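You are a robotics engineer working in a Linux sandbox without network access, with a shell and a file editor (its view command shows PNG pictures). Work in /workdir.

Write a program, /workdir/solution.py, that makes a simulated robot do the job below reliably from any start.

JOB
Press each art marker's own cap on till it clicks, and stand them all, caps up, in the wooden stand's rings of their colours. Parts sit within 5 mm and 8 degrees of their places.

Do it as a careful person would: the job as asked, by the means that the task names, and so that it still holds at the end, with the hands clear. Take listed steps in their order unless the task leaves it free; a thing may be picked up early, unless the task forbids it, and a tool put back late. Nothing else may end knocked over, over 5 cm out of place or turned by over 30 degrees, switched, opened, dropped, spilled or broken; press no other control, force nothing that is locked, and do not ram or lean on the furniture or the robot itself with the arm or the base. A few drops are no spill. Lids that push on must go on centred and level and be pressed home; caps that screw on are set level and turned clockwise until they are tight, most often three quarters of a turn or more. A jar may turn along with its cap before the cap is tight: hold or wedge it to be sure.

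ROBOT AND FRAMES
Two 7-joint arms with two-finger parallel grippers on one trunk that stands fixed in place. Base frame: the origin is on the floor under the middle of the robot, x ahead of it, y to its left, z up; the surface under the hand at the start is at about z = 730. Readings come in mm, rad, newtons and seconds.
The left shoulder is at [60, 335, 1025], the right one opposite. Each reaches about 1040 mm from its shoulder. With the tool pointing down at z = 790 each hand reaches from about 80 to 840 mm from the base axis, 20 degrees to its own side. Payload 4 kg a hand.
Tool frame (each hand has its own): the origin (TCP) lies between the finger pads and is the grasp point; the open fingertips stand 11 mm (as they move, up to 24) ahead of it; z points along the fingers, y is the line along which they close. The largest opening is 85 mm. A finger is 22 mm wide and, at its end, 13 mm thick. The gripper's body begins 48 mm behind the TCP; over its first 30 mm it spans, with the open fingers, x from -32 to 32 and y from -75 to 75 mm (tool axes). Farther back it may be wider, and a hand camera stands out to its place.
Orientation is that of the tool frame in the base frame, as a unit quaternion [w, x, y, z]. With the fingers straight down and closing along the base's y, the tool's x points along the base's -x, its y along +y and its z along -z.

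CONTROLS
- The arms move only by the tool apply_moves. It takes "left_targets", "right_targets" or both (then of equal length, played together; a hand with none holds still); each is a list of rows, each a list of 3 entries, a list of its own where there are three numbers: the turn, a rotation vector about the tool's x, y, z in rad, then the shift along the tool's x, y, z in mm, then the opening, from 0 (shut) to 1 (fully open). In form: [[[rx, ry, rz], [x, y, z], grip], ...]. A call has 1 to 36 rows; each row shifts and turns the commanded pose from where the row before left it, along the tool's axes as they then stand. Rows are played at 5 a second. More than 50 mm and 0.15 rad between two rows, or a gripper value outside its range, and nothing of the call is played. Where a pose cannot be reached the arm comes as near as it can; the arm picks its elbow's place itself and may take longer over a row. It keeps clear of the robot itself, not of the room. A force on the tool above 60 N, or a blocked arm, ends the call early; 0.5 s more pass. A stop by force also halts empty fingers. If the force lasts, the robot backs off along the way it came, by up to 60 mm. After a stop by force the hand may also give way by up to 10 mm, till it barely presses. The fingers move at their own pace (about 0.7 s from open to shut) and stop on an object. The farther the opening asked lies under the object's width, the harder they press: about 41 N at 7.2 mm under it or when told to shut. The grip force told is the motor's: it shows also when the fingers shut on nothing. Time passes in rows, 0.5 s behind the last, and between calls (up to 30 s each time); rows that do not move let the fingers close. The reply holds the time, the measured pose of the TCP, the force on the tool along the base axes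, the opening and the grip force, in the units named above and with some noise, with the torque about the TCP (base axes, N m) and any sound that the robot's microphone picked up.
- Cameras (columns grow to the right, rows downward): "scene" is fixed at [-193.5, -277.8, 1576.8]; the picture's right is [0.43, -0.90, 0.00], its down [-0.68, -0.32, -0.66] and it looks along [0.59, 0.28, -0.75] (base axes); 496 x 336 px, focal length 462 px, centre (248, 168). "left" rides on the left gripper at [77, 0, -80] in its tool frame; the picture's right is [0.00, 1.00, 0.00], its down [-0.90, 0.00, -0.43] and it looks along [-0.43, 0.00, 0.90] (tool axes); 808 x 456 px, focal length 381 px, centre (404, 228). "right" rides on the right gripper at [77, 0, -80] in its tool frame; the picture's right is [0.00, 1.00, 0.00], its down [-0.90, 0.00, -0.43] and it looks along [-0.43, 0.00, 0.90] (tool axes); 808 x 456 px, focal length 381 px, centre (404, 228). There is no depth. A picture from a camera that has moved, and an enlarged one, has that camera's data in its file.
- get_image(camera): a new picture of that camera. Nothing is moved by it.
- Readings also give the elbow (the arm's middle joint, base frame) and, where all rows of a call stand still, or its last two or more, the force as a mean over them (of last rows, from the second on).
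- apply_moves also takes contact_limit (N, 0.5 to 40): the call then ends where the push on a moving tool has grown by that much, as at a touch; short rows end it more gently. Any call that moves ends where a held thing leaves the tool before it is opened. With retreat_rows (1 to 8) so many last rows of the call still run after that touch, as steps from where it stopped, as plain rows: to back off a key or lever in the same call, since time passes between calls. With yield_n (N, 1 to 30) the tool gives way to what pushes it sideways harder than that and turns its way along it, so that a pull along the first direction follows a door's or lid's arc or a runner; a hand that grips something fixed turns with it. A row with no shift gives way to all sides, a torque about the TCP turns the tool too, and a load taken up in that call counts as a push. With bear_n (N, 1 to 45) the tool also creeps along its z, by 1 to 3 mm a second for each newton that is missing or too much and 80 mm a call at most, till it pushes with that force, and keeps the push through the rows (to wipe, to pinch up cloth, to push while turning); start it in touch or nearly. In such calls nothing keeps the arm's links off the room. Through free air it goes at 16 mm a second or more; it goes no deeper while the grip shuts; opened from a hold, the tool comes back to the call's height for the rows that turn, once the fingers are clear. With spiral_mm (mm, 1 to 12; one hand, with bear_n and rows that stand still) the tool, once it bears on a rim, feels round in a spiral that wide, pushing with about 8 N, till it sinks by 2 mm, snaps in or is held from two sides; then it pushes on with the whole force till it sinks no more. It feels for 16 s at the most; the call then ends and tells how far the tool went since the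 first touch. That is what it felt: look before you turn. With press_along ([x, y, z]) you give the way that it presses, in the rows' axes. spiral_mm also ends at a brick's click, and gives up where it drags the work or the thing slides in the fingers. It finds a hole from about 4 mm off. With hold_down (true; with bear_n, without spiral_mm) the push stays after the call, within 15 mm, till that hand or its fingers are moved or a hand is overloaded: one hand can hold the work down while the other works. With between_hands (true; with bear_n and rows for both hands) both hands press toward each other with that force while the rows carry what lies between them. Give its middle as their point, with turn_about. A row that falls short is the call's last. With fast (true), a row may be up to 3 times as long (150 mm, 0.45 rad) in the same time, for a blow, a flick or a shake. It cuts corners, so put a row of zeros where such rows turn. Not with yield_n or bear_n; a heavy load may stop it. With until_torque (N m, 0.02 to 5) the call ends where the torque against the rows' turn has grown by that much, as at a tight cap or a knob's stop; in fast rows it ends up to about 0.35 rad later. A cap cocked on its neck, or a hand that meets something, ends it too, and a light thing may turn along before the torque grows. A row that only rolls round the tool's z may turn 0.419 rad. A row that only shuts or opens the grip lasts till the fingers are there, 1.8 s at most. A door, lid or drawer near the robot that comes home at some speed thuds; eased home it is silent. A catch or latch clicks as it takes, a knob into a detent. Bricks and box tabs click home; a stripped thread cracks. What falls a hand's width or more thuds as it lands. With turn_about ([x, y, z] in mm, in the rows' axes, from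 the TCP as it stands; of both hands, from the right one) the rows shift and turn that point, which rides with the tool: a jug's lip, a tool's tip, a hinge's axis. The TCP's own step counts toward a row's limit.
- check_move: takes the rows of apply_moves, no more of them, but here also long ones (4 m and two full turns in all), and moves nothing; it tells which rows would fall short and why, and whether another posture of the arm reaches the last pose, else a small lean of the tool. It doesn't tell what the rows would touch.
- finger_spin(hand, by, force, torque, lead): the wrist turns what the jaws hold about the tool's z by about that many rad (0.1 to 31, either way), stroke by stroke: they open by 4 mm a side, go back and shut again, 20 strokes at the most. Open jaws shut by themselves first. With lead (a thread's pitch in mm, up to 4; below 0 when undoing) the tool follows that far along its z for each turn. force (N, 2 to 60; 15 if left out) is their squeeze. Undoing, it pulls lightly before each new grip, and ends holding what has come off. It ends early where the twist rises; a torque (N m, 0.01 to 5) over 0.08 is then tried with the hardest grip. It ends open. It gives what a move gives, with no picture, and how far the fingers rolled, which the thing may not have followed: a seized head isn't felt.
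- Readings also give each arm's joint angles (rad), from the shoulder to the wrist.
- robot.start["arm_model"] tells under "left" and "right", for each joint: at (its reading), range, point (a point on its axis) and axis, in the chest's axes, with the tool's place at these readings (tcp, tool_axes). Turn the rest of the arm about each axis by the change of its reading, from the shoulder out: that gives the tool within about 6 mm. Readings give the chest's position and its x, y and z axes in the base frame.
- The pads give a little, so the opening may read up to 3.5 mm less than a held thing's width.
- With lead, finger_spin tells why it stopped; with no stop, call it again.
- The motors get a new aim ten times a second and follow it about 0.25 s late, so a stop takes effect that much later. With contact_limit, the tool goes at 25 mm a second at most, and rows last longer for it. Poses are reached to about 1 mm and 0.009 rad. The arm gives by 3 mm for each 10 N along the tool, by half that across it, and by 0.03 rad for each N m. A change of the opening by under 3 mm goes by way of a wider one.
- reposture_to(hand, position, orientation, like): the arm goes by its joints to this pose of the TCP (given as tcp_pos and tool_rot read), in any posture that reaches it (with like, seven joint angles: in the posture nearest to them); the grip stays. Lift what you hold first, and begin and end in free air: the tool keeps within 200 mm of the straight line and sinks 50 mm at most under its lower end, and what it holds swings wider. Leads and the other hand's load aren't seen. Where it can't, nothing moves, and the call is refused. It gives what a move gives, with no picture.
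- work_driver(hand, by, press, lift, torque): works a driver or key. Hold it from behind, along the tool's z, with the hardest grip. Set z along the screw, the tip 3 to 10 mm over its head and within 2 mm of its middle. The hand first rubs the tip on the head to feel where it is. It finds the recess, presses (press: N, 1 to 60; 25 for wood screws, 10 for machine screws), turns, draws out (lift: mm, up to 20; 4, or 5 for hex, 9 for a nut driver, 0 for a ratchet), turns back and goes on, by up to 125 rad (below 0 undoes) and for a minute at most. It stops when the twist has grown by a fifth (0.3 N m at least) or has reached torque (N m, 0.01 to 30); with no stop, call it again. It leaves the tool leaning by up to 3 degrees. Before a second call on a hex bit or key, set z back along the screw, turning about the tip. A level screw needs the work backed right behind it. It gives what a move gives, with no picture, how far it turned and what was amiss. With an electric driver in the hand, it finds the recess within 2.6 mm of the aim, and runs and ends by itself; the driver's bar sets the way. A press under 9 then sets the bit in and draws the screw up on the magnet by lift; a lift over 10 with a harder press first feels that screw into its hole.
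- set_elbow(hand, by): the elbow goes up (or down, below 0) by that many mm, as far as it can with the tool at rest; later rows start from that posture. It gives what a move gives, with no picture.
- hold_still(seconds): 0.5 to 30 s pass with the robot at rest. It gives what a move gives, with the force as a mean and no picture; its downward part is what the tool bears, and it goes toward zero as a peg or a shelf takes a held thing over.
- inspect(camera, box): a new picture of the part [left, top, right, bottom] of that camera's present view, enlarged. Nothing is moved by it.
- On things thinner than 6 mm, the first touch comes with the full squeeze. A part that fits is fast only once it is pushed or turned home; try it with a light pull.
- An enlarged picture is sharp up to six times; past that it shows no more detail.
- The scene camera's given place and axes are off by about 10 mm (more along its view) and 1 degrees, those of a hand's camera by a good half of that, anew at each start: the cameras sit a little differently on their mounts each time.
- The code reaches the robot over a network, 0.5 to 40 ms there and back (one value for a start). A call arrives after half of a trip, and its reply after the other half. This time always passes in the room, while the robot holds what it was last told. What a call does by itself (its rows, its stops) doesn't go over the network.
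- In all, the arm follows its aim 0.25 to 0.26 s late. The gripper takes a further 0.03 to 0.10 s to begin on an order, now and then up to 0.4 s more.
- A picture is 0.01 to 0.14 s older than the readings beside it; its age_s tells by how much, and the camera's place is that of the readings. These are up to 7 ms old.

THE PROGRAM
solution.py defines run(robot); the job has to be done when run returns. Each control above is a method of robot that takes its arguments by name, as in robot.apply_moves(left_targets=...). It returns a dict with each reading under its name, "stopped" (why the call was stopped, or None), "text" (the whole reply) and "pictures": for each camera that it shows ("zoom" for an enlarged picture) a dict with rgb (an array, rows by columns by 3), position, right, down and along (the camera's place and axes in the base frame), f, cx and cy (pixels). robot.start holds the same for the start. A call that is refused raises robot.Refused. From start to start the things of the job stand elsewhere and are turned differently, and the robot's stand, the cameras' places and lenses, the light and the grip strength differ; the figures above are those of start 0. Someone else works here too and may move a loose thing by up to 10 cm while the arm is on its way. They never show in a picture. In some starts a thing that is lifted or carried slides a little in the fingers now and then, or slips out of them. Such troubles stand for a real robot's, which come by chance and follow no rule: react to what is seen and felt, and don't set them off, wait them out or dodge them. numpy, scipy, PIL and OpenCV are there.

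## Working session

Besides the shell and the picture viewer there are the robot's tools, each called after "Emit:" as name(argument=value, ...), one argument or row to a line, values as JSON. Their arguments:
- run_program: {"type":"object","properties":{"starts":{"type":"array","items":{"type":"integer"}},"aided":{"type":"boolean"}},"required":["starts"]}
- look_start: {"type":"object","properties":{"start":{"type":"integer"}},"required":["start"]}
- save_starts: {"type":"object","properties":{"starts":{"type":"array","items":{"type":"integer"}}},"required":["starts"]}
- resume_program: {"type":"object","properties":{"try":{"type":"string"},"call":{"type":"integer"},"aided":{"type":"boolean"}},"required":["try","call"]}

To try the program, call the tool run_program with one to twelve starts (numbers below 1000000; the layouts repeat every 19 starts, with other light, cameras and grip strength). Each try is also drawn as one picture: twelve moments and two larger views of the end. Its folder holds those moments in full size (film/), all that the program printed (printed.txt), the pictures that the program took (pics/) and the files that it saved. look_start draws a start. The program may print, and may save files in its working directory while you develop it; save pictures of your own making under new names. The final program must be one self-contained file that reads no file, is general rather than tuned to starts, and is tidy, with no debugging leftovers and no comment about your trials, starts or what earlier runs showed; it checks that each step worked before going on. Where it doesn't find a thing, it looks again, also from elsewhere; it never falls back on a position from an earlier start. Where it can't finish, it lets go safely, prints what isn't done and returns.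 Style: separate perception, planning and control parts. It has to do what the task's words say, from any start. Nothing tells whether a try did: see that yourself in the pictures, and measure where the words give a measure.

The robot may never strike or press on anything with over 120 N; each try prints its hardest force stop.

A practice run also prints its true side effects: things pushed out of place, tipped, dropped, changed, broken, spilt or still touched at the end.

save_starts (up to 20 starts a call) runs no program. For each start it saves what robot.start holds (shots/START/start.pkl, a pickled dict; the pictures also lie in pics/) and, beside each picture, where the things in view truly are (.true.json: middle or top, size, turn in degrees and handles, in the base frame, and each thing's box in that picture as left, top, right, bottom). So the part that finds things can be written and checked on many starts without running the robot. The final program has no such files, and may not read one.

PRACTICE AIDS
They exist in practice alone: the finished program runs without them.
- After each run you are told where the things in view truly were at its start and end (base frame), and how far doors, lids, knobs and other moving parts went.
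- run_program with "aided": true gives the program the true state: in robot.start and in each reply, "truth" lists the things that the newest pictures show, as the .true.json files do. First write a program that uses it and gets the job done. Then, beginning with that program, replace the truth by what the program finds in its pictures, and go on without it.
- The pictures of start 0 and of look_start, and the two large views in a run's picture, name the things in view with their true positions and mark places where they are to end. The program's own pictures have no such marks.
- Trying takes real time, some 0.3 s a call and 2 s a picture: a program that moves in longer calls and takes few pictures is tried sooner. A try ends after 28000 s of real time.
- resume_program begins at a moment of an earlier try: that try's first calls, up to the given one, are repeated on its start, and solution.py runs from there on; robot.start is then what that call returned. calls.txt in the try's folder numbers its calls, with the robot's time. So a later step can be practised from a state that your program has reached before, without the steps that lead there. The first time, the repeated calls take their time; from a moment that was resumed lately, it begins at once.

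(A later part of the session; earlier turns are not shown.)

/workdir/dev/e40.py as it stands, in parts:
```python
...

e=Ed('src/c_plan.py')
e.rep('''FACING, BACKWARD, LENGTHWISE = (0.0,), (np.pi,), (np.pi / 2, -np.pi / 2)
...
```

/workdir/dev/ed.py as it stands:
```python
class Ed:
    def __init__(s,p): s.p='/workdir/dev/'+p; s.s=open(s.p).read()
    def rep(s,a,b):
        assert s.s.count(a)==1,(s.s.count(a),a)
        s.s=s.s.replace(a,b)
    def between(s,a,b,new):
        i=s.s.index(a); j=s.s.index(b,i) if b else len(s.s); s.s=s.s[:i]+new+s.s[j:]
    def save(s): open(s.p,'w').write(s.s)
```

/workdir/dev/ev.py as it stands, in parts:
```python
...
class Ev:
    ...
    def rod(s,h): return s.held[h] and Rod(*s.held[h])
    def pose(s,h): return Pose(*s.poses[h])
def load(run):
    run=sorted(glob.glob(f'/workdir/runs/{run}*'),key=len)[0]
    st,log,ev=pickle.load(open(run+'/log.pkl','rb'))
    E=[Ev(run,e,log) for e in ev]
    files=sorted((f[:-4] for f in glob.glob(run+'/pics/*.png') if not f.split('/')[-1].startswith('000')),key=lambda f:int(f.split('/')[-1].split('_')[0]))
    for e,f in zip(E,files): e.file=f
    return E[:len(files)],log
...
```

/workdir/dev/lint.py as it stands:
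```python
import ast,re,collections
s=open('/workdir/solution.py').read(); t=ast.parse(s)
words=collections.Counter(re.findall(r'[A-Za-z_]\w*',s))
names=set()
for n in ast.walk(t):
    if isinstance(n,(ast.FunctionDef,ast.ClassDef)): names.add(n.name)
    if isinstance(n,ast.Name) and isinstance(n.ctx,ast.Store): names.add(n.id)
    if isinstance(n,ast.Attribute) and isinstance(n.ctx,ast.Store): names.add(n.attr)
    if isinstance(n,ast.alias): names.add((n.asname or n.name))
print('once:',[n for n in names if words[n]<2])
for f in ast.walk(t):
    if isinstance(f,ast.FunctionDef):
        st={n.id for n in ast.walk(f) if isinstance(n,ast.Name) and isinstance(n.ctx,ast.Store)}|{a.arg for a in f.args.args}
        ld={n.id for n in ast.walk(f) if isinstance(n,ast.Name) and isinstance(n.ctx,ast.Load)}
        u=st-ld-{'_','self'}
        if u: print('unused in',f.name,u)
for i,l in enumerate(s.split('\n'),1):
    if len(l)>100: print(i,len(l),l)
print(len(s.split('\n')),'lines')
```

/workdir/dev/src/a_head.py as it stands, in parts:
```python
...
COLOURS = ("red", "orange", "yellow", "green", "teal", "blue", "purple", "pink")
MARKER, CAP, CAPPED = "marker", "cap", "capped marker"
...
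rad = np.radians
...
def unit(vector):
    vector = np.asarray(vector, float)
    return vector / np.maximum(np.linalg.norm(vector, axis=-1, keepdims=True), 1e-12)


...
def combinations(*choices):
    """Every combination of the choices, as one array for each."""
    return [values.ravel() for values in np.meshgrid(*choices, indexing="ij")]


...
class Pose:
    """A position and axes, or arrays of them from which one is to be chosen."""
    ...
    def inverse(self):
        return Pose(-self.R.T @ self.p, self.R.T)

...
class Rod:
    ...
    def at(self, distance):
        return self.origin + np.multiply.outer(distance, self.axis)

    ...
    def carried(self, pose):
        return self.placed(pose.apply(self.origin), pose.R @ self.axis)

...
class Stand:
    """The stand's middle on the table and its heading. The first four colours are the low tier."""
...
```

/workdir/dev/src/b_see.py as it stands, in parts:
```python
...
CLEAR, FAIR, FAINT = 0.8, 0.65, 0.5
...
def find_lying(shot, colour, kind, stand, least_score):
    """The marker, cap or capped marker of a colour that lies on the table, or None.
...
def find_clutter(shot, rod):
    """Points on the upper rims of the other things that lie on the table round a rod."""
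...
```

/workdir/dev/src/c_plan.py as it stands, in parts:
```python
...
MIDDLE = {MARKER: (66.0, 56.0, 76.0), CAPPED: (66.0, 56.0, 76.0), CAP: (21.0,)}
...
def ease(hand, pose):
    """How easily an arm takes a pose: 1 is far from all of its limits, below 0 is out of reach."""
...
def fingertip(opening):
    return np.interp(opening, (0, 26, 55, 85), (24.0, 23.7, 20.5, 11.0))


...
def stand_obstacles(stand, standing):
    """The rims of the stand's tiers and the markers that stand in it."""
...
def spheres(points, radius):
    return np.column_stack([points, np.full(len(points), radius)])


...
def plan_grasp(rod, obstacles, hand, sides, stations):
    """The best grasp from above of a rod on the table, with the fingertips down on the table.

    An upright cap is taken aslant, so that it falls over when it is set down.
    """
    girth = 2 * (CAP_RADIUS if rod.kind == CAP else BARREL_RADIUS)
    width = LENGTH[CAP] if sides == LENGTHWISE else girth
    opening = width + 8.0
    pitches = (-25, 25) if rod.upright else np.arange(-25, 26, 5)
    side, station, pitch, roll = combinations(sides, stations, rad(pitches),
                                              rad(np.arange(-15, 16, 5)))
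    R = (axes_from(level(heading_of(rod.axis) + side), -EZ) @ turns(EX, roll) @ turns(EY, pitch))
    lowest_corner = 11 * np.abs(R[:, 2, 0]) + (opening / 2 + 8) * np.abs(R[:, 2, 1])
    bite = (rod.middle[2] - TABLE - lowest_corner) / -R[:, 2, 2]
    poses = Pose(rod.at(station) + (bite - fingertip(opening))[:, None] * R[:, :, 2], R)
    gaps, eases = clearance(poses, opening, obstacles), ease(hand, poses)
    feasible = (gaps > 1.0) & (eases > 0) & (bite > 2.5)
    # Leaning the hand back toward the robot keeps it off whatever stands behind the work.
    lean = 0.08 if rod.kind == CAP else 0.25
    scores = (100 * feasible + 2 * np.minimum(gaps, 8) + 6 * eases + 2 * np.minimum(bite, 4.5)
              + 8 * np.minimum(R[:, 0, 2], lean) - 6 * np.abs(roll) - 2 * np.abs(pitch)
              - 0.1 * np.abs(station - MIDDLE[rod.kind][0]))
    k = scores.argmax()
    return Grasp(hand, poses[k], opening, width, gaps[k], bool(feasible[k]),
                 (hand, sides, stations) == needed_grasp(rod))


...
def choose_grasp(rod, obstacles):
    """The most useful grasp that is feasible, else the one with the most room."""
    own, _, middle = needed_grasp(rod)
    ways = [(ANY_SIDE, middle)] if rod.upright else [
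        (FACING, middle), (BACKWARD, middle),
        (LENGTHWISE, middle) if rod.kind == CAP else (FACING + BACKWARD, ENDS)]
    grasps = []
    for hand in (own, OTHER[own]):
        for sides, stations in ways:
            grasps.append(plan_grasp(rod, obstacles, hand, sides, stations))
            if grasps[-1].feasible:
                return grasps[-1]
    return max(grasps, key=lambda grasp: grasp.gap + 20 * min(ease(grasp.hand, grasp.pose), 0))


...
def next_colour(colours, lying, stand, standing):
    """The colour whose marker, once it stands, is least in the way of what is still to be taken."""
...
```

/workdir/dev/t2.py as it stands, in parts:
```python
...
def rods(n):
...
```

View /workdir/dev/m.png

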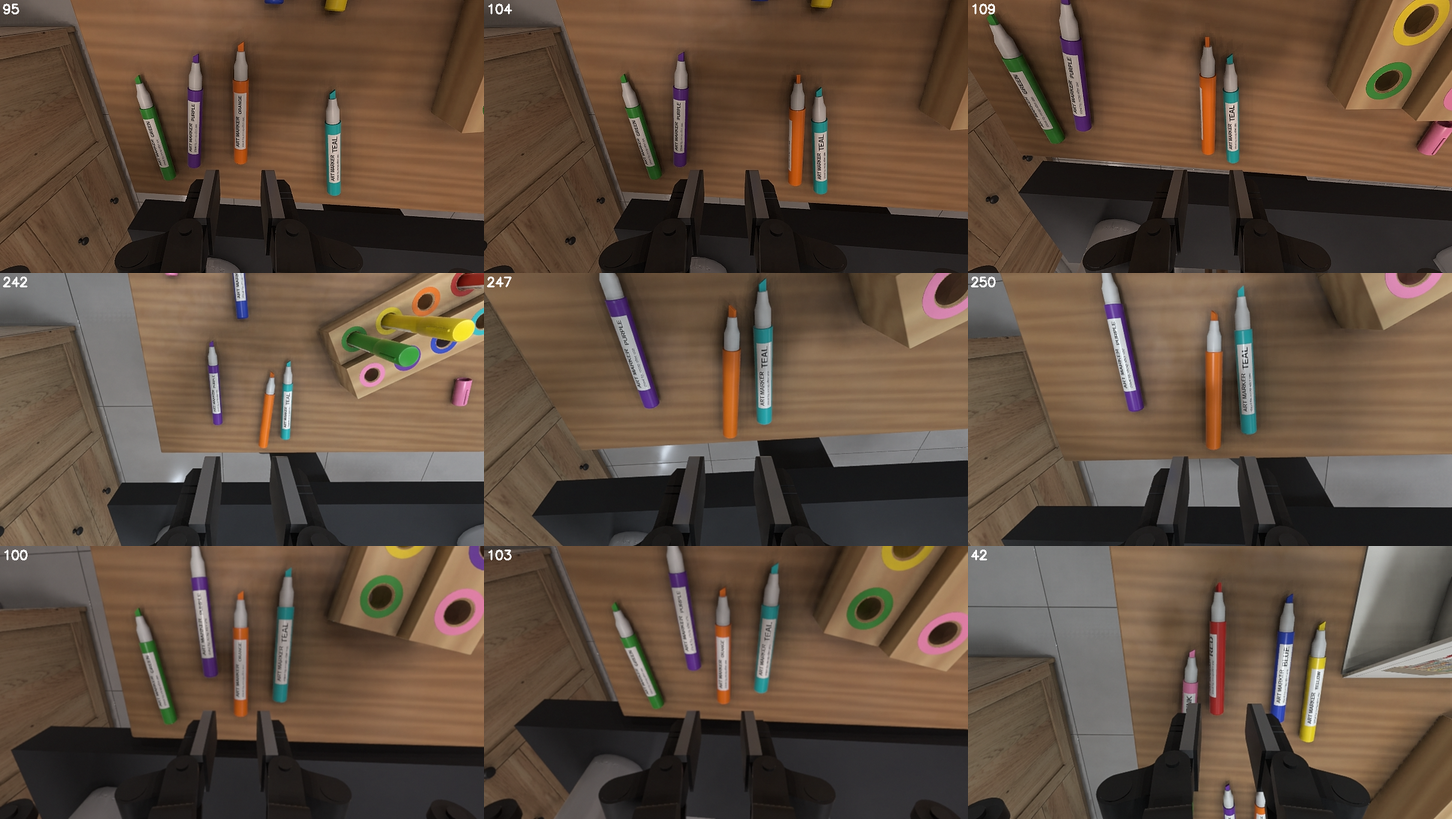

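```bash
cd /workdir/dev; python - <<'EOF'
from ed import Ed
e=Ed('src/c_plan.py')
e.rep('''    side, station, pitch, roll = combinations(sides, stations, rad(pitches),
                                              rad(np.arange(-15, 16, 5)))
''','''    side, station, aside, pitch, roll = combinations(sides, stations, (0, -2, 2), rad(pitches),
                                                     rad(np.arange(-15, 16, 5)))
''')
e.rep('''    poses = Pose(rod.at(station) + (bite - fingertip(opening))[:, None] * R[:, :, 2], R)
''','''    poses = Pose(rod.at(station) + aside[:, None] * unit(R[:, :, 1] * [1, 1, 0])
                 + (bite - fingertip(opening))[:, None] * R[:, :, 2], R)
''')
e.rep('''    scores = (100 * feasible + 2 * np.minimum(gaps, 8) + 6 * eases + 2 * np.minimum(bite, 4.5)
              + 8 * np.minimum(R[:, 0, 2], lean) - 6 * np.abs(roll) - 2 * np.abs(pitch)
              - 0.1 * np.abs(station - MIDDLE[rod.kind][0]))
''','''    scores = (100 * feasible + 2 * np.minimum(gaps, 8) + 2 * np.minimum(gaps, 0) + 6 * eases
              + 2 * np.minimum(bite, 4.5) + 8 * np.minimum(R[:, 0, 2], lean) - 6 * np.abs(roll)
              - 2 * np.abs(pitch) - 2.2 * np.abs(aside)
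              - 0.1 * np.abs(station - MIDDLE[rod.kind][0]))
''')
e.rep('''    return max(grasps, key=lambda grasp: grasp.gap + 20 * min(ease(grasp.hand, grasp.pose), 0))
''','''    return max(grasps, key=lambda grasp: grasp.gap + 2 * (grasp.hand == own)
               + 20 * min(ease(grasp.hand, grasp.pose), 0))
''')
e.save()
EOF
cat > t38.py <<'EOF'
from ev import *
import time
for run,c,calls in (('018_start51','orange',(104,109)),('018_start53','orange',(247,250)),('018_start46','orange',(100,103)),('018_start47','red',(42,)),('016_start36','blue',(346,349)),('016_start36','orange',(49,53)),('017_start5','teal',(207,210,223)),('017_start13','orange',(64,))):
  E,log=load(run)
  for e in E:
    if e.call in calls:
        s=e.shot; st=Stand(*e.stand); r=find_lying(s,c,MARKER,st,FAINT); t=time.time()
        g=choose_grasp(r,np.concatenate([stand_obstacles(st,e.standing),spheres(find_clutter(s,r),1.0)])); h=r.carried(g.pose.inverse())
        print(run,e.call,g.hand,'gap %.1f'%g.gap,g.feasible,g.needed,'held mid',h.middle,'z',np.round(g.pose.R[:,2],2).tolist(),'%.1fs'%(time.time()-t))
EOF
python t38.py; python - <<'EOF'
import sys; sys.path.insert(0,'/workdir/dev')
from t2 import *
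for n in range(19):
    st,L=rods(n); todo=list(COLOURS); standing=[]; o=''; t0=time.time(); worst=[]
    while todo:
        c=next_colour(todo,L,st,standing); todo.remove(c); o+=' '+c[:2]
        for r in [r for r in L if r.colour==c]:
            g=choose_grasp(r,stand_obstacles(st,standing))
            if not(g.needed and g.feasible) or g.gap<3: worst.append((c,r.kind,g.hand,round(g.gap,1),g.needed))
        L=[r for r in L if r.colour!=c]; standing.append(c)
    print(n,o,worst,'%.1f'%(time.time()-t0))
EOF
```

```text
018_start51 104 left gap -2.2 False False held mid [66.6  2.   1. ] z [-0.26, -0.03, -0.97] 0.6s
018_start51 109 left gap -2.5 False False held mid [66.6  2.   1. ] z [-0.26, -0.03, -0.97] 0.6s
018_start53 247 left gap 5.9 True False held mid [68.7  0.  24.8] z [0.09, 0.08, -0.99] 0.3s
018_start53 250 left gap 1.8 True True held mid [10.9  2.  21.4] z [0.18, 0.07, -0.98] 0.1s
018_start46 100 left gap 2.6 True True held mid [ 1.  -2.  19.8] z [0.01, 0.17, -0.98] 0.1s
018_start46 103 left gap 2.6 True True held mid [ 1.  -2.  19.8] z [0.01, 0.17, -0.98] 0.1s
018_start47 42 left gap 1.0 True True held mid [-9.  -2.  19.8] z [-0.0, 0.17, -0.98] 0.1s
016_start36 346 left gap 2.7 False False held mid [-31.7  -0.   40.8] z [-0.41, 0.25, -0.88] 0.4s
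016_start36 349 left gap 2.7 False False held mid [-31.7  -0.   40.8] z [-0.41, 0.25, -0.88] 0.2s
016_start36 49 left gap 1.3 True False held mid [35.  -0.  16.1] z [0.0, 0.0, -1.0] 0.7s
016_start36 53 left gap 1.0 True False held mid [-35.   -0.   16.1] z [0.0, 0.0, -1.0] 0.5s
017_start5 207 left gap -2.0 False False held mid [-34.9   2.   22. ] z [-0.08, -0.09, -0.99] 0.7s
017_start5 210 left gap -2.0 False False held mid [-34.9   2.   22. ] z [-0.08, -0.09, -0.99] 0.7s
017_start5 223 left gap -0.2 False False held mid [-34.9   2.   15.9] z [0.09, -0.08, -0.99] 0.8s
017_start13 64 left gap 1.2 True True held mid [-8.9 -2.  21.5] z [-0.08, 0.17, -0.98] 0.1s
0  re or ye gr te bl pu pi [] 1.0
1  re or ye gr te bl pu pi [] 0.6
2  ye gr te re or bl pu pi [] 0.7
3  re or ye gr te bl pu pi [] 1.4
4  re or ye gr te bl pu pi [] 0.5
5  re or ye gr te bl pu pi [] 0.6
6  re or ye gr te bl pu pi [] 1.1
7  re or ye gr te bl pu pi [] 1.3
8  re or ye gr te bl pu pi [] 1.8
9  re or ye gr te bl pu pi [] 0.6
10  re or ye gr te bl pu pi [] 0.4
11  re or ye gr te bl pu pi [] 1.3
12  re or ye gr te bl pu pi [] 1.5
13  re or ye gr te bl pu pi [] 0.8
14  re or ye gr te bl pu pi [] 0.7
15  ye gr re or te bl pu pi [] 0.7
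16  re or ye gr te bl pu pi [] 1.0
17  re or ye gr te bl pu pi [] 1.1
18  re or ye gr te bl pu pi [] 1.1
```

```bash
cd /workdir/dev; python - <<'EOF'
from ed import Ed
e=Ed('src/c_plan.py')
e.rep('''    feasible = (gaps > 1.0) & (eases > 0) & (bite > 2.5)
''','''    holds = bite > 2.5
    feasible = holds & (gaps > 1.0) & (eases > 0)
''')
e.between('    scores = (100 * feasible','    k = scores.argmax()\n    return Grasp','''    scores = (100 * holds + 100 * feasible + 2 * np.minimum(gaps, 8) + 2 * np.minimum(gaps, 0)
              + 6 * eases + 2 * np.minimum(bite, 4.5) + 8 * np.minimum(R[:, 0, 2], lean)
              - 6 * np.abs(roll) - 2 * np.abs(pitch) - 2.2 * np.abs(aside)
              - 0.1 * np.abs(station - MIDDLE[rod.kind][0]))
''')
e.save()
EOF
python t38.py; python build.py final; python lint.py; sed -n '/^# Planning/,/^# ---- Looking/p' ../solution.py | sed -n '100,235p'
```

```text
018_start51 104 left gap -2.2 False False held mid [66.6  2.   1. ] z [-0.26, -0.03, -0.97] 0.7s
018_start51 109 left gap -2.5 False False held mid [66.6  2.   1. ] z [-0.26, -0.03, -0.97] 0.8s
018_start53 247 left gap 5.9 True False held mid [68.7  0.  24.8] z [0.09, 0.08, -0.99] 0.3s
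018_start53 250 left gap 1.8 True True held mid [10.9  2.  21.4] z [0.18, 0.07, -0.98] 0.1s
018_start46 100 left gap 2.6 True True held mid [ 1.  -2.  19.8] z [0.01, 0.17, -0.98] 0.1s
018_start46 103 left gap 2.6 True True held mid [ 1.  -2.  19.8] z [0.01, 0.17, -0.98] 0.1s
018_start47 42 left gap 1.0 True True held mid [-9.  -2.  19.8] z [-0.0, 0.17, -0.98] 0.1s
016_start36 346 left gap -3.2 False False held mid [-33.8   0.   27.9] z [-0.26, 0.01, -0.97] 0.4s
016_start36 349 left gap -3.2 False False held mid [-33.8  -0.   27.9] z [-0.26, 0.01, -0.97] 0.3s
016_start36 49 left gap 1.3 True False held mid [35.  -0.  16.1] z [0.0, 0.0, -1.0] 0.9s
016_start36 53 left gap 1.0 True False held mid [-35.   -0.   16.1] z [0.0, 0.0, -1.0] 0.6s
017_start5 207 left gap -2.0 False False held mid [-34.9   2.   22. ] z [-0.08, -0.09, -0.99] 0.9s
017_start5 210 left gap -2.0 False False held mid [-34.9   2.   22. ] z [-0.08, -0.09, -0.99] 0.7s
017_start5 223 left gap -0.2 False False held mid [-34.9   2.   15.9] z [0.09, -0.08, -0.99] 0.9s
017_start13 64 left gap 1.2 True True held mid [-8.9 -2.  21.5] z [-0.08, 0.17, -0.98] 0.1s
once: ['__getitem__']
1775 lines
    half_depth = np.interp(-z, (-3, 15), (11, 19))
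    fingers = np.max([np.abs(y) - half_width, np.abs(x) - half_depth, z - fingertip(opening)], 0)
    body = np.maximum(np.hypot(x, y) - 42, z + 48)
    camera = np.max([np.abs(x - 78) - 32, np.abs(y) - 25, z + 68], axis=0)
    return (np.min([fingers, body, camera], axis=0) - obstacles[:, 3]).min(axis=1, initial=100.0)


def stand_obstacles(stand, standing):
    """The rims of the stand's tiers and the markers that stand in it."""
    length, width = STAND_HALF
    points = []
    for top, (near, far) in zip(TIER_HEIGHTS, ((-width, 0), (0, width))):
        corners = np.array([[-length, near, top], [length, near, top], [length, far, top],
                            [-length, far, top], [-length, near, top]])
        points += [np.linspace(a, b, int(np.linalg.norm(b - a) / 6), endpoint=False)
                   for a, b in zip(corners, corners[1:])]
    return np.concatenate([spheres(stand.pose.apply(np.concatenate(points)), 0.0),
                           standing_obstacles(stand, standing)])


def standing_obstacles(stand, standing):
    points = [stand.seat(colour).at(np.arange(43.0, 140.0, 8.0)) for colour in standing]
    return spheres(np.reshape(points, (-1, 3)), CAP_RADIUS)


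def spheres(points, radius):
    return np.column_stack([points, np.full(len(points), radius)])


# ---- Grasps ----

@dataclass
class Grasp:
    """A way to take a rod. If it is not the one that the work needs, the rod is laid down anew."""
    hand: str
    pose: Pose
    opening: float
    width: float
    gap: float
    feasible: bool
    needed: bool

    def is_like(self, other):
        return (self.hand == other.hand and np.linalg.norm(self.pose.p - other.pose.p) < 15
                and np.linalg.norm(turn_vector(self.pose.R @ other.pose.R.T)) < rad(25))


def plan_grasp(rod, obstacles, hand, sides, stations):
    """The best grasp from above of a rod on the table, with the fingertips down on the table.

    An upright cap is taken aslant, so that it falls over when it is set down.
    """
    girth = 2 * (CAP_RADIUS if rod.kind == CAP else BARREL_RADIUS)
    width = LENGTH[CAP] if sides == LENGTHWISE else girth
    opening = width + 8.0
    pitches = (-25, 25) if rod.upright else np.arange(-25, 26, 5)
    side, station, aside, pitch, roll = combinations(sides, stations, (0, -2, 2), rad(pitches),
                                                     rad(np.arange(-15, 16, 5)))
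    R = (axes_from(level(heading_of(rod.axis) + side), -EZ) @ turns(EX, roll) @ turns(EY, pitch))
    lowest_corner = 11 * np.abs(R[:, 2, 0]) + (opening / 2 + 8) * np.abs(R[:, 2, 1])
    bite = (rod.middle[2] - TABLE - lowest_corner) / -R[:, 2, 2]
    poses = Pose(rod.at(station) + aside[:, None] * unit(R[:, :, 1] * [1, 1, 0])
                 + (bite - fingertip(opening))[:, None] * R[:, :, 2], R)
    gaps, eases = clearance(poses, opening, obstacles), ease(hand, poses)
    holds = bite > 2.5
    feasible = holds & (gaps > 1.0) & (eases > 0)
    # Leaning the hand back toward the robot keeps it off whatever stands behind the work.
    lean = 0.08 if rod.kind == CAP else 0.25
    scores = (100 * holds + 100 * feasible + 2 * np.minimum(gaps, 8) + 2 * np.minimum(gaps, 0)
              + 6 * eases + 2 * np.minimum(bite, 4.5) + 8 * np.minimum(R[:, 0, 2], lean)
              - 6 * np.abs(roll) - 2 * np.abs(pitch) - 2.2 * np.abs(aside)
              - 0.1 * np.abs(station - MIDDLE[rod.kind][0]))
    k = scores.argmax()
    return Grasp(hand, poses[k], opening, width, gaps[k], bool(feasible[k]),
                 (hand, sides, stations) == needed_grasp(rod))


def needed_grasp(rod):
    return HAND_FOR[rod.kind], FACING, MIDDLE[rod.kind]


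def choose_grasp(rod, obstacles):
    """The most useful grasp that is feasible, else the one with the most room."""
    own, _, middle = needed_grasp(rod)
    ways = [(ANY_SIDE, middle)] if rod.upright else [
        (FACING, middle), (BACKWARD, middle),
        (LENGTHWISE, middle) if rod.kind == CAP else (FACING + BACKWARD, ENDS)]
    grasps = []
    for hand in (own, OTHER[own]):
        for sides, stations in ways:
            grasps.append(plan_grasp(rod, obstacles, hand, sides, stations))
            if grasps[-1].feasible:
                return grasps[-1]
    return max(grasps, key=lambda grasp: grasp.gap + 2 * (grasp.hand == own)
               + 20 * min(ease(grasp.hand, grasp.pose), 0))


def plan_hover(rod, grasp):
    """The pose from which a rod is looked at before a grasp: above it, at the rod's middle."""
    return grasp.pose.shifted((rod.middle - grasp.pose.p) @ rod.axis * rod.axis).backed(HOVER)


def next_colour(colours, lying, stand, standing):
    """The colour whose marker, once it stands, is least in the way of what is still to be taken."""
    def room_left(colour):
        obstacles = stand_obstacles(stand, standing + [colour])
        near = [rod for rod in lying if rod.colour != colour
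                and rod.distance_to(stand.ring(colour)) < 150]
        return min([7.0] + [plan_grasp(rod, obstacles, *needed_grasp(rod)).gap for rod in near])

    return max(colours, key=room_left)


def pose_holding(held, goal, closing):
    """The tool pose or poses that put a held rod on a goal, with the fingers closing this way."""
    R = axes_from(goal.axis, closing) @ axes_from(held.axis, EY).T
    return Pose(goal.origin - R @ held.origin, R)


def has_slid(last, seen):
    return np.linalg.norm(seen.middle - last.middle) > 6 or seen.axis @ last.axis < np.cos(rad(9))


def plan_lay_down(hand, held, home, taken, obstacles):
    """The pose that lays a held rod, easy to take again, on a free place near home, or None.

    It keeps to the robot's side of home, since tall things may stand behind the work.
    """
    slope = np.arcsin(held.axis[2])
    pitches = np.clip([slope] if held.upright else [0.0, slope / 2, slope], -0.3, 0.3)
    dx, dy, heading, pitch = combinations(np.arange(-160.0, 11.0, 10.0),
                                          np.arange(-160.0, 161.0, 10.0),
                                          rad(np.arange(-90, 91, 15)), np.unique(pitches))
    half, axes = LENGTH[held.kind] / 2, level(heading)
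    middles = np.column_stack([home[0] + dx, home[1] + dy,
                               np.full(len(dx), LYING_HEIGHT[held.kind])])
```

```bash
cd /workdir; tail -12 solution.py; grep -n -i "open(\|pickle\|truth\|start [0-9]\|trial\|debug\|import " solution.py; md5sum solution.py; cp solution.py dev/final_a.py
```

```text
        for hand in HANDS:
            self.make_way(hand, self.stand.y)


def run(robot):
    job = Job(robot)
    try:
        job.run()
    except Mishap as mishap:
        print(f"Stopped: {mishap}")
    missing = [colour for colour in COLOURS if colour not in job.standing]
    print("Not done: " + ", ".join(missing) if missing else "All markers are capped and stand.")
7:from dataclasses import dataclass
8:from functools import cached_property
10:import cv2
11:import numpy as np
12:from scipy.optimize import least_squares
13:from scipy.spatial import KDTree
14:from scipy.spatial.transform import Rotation
e9cf4bb1a9fd76e4892f4cff7a8b6da2  solution.py
```

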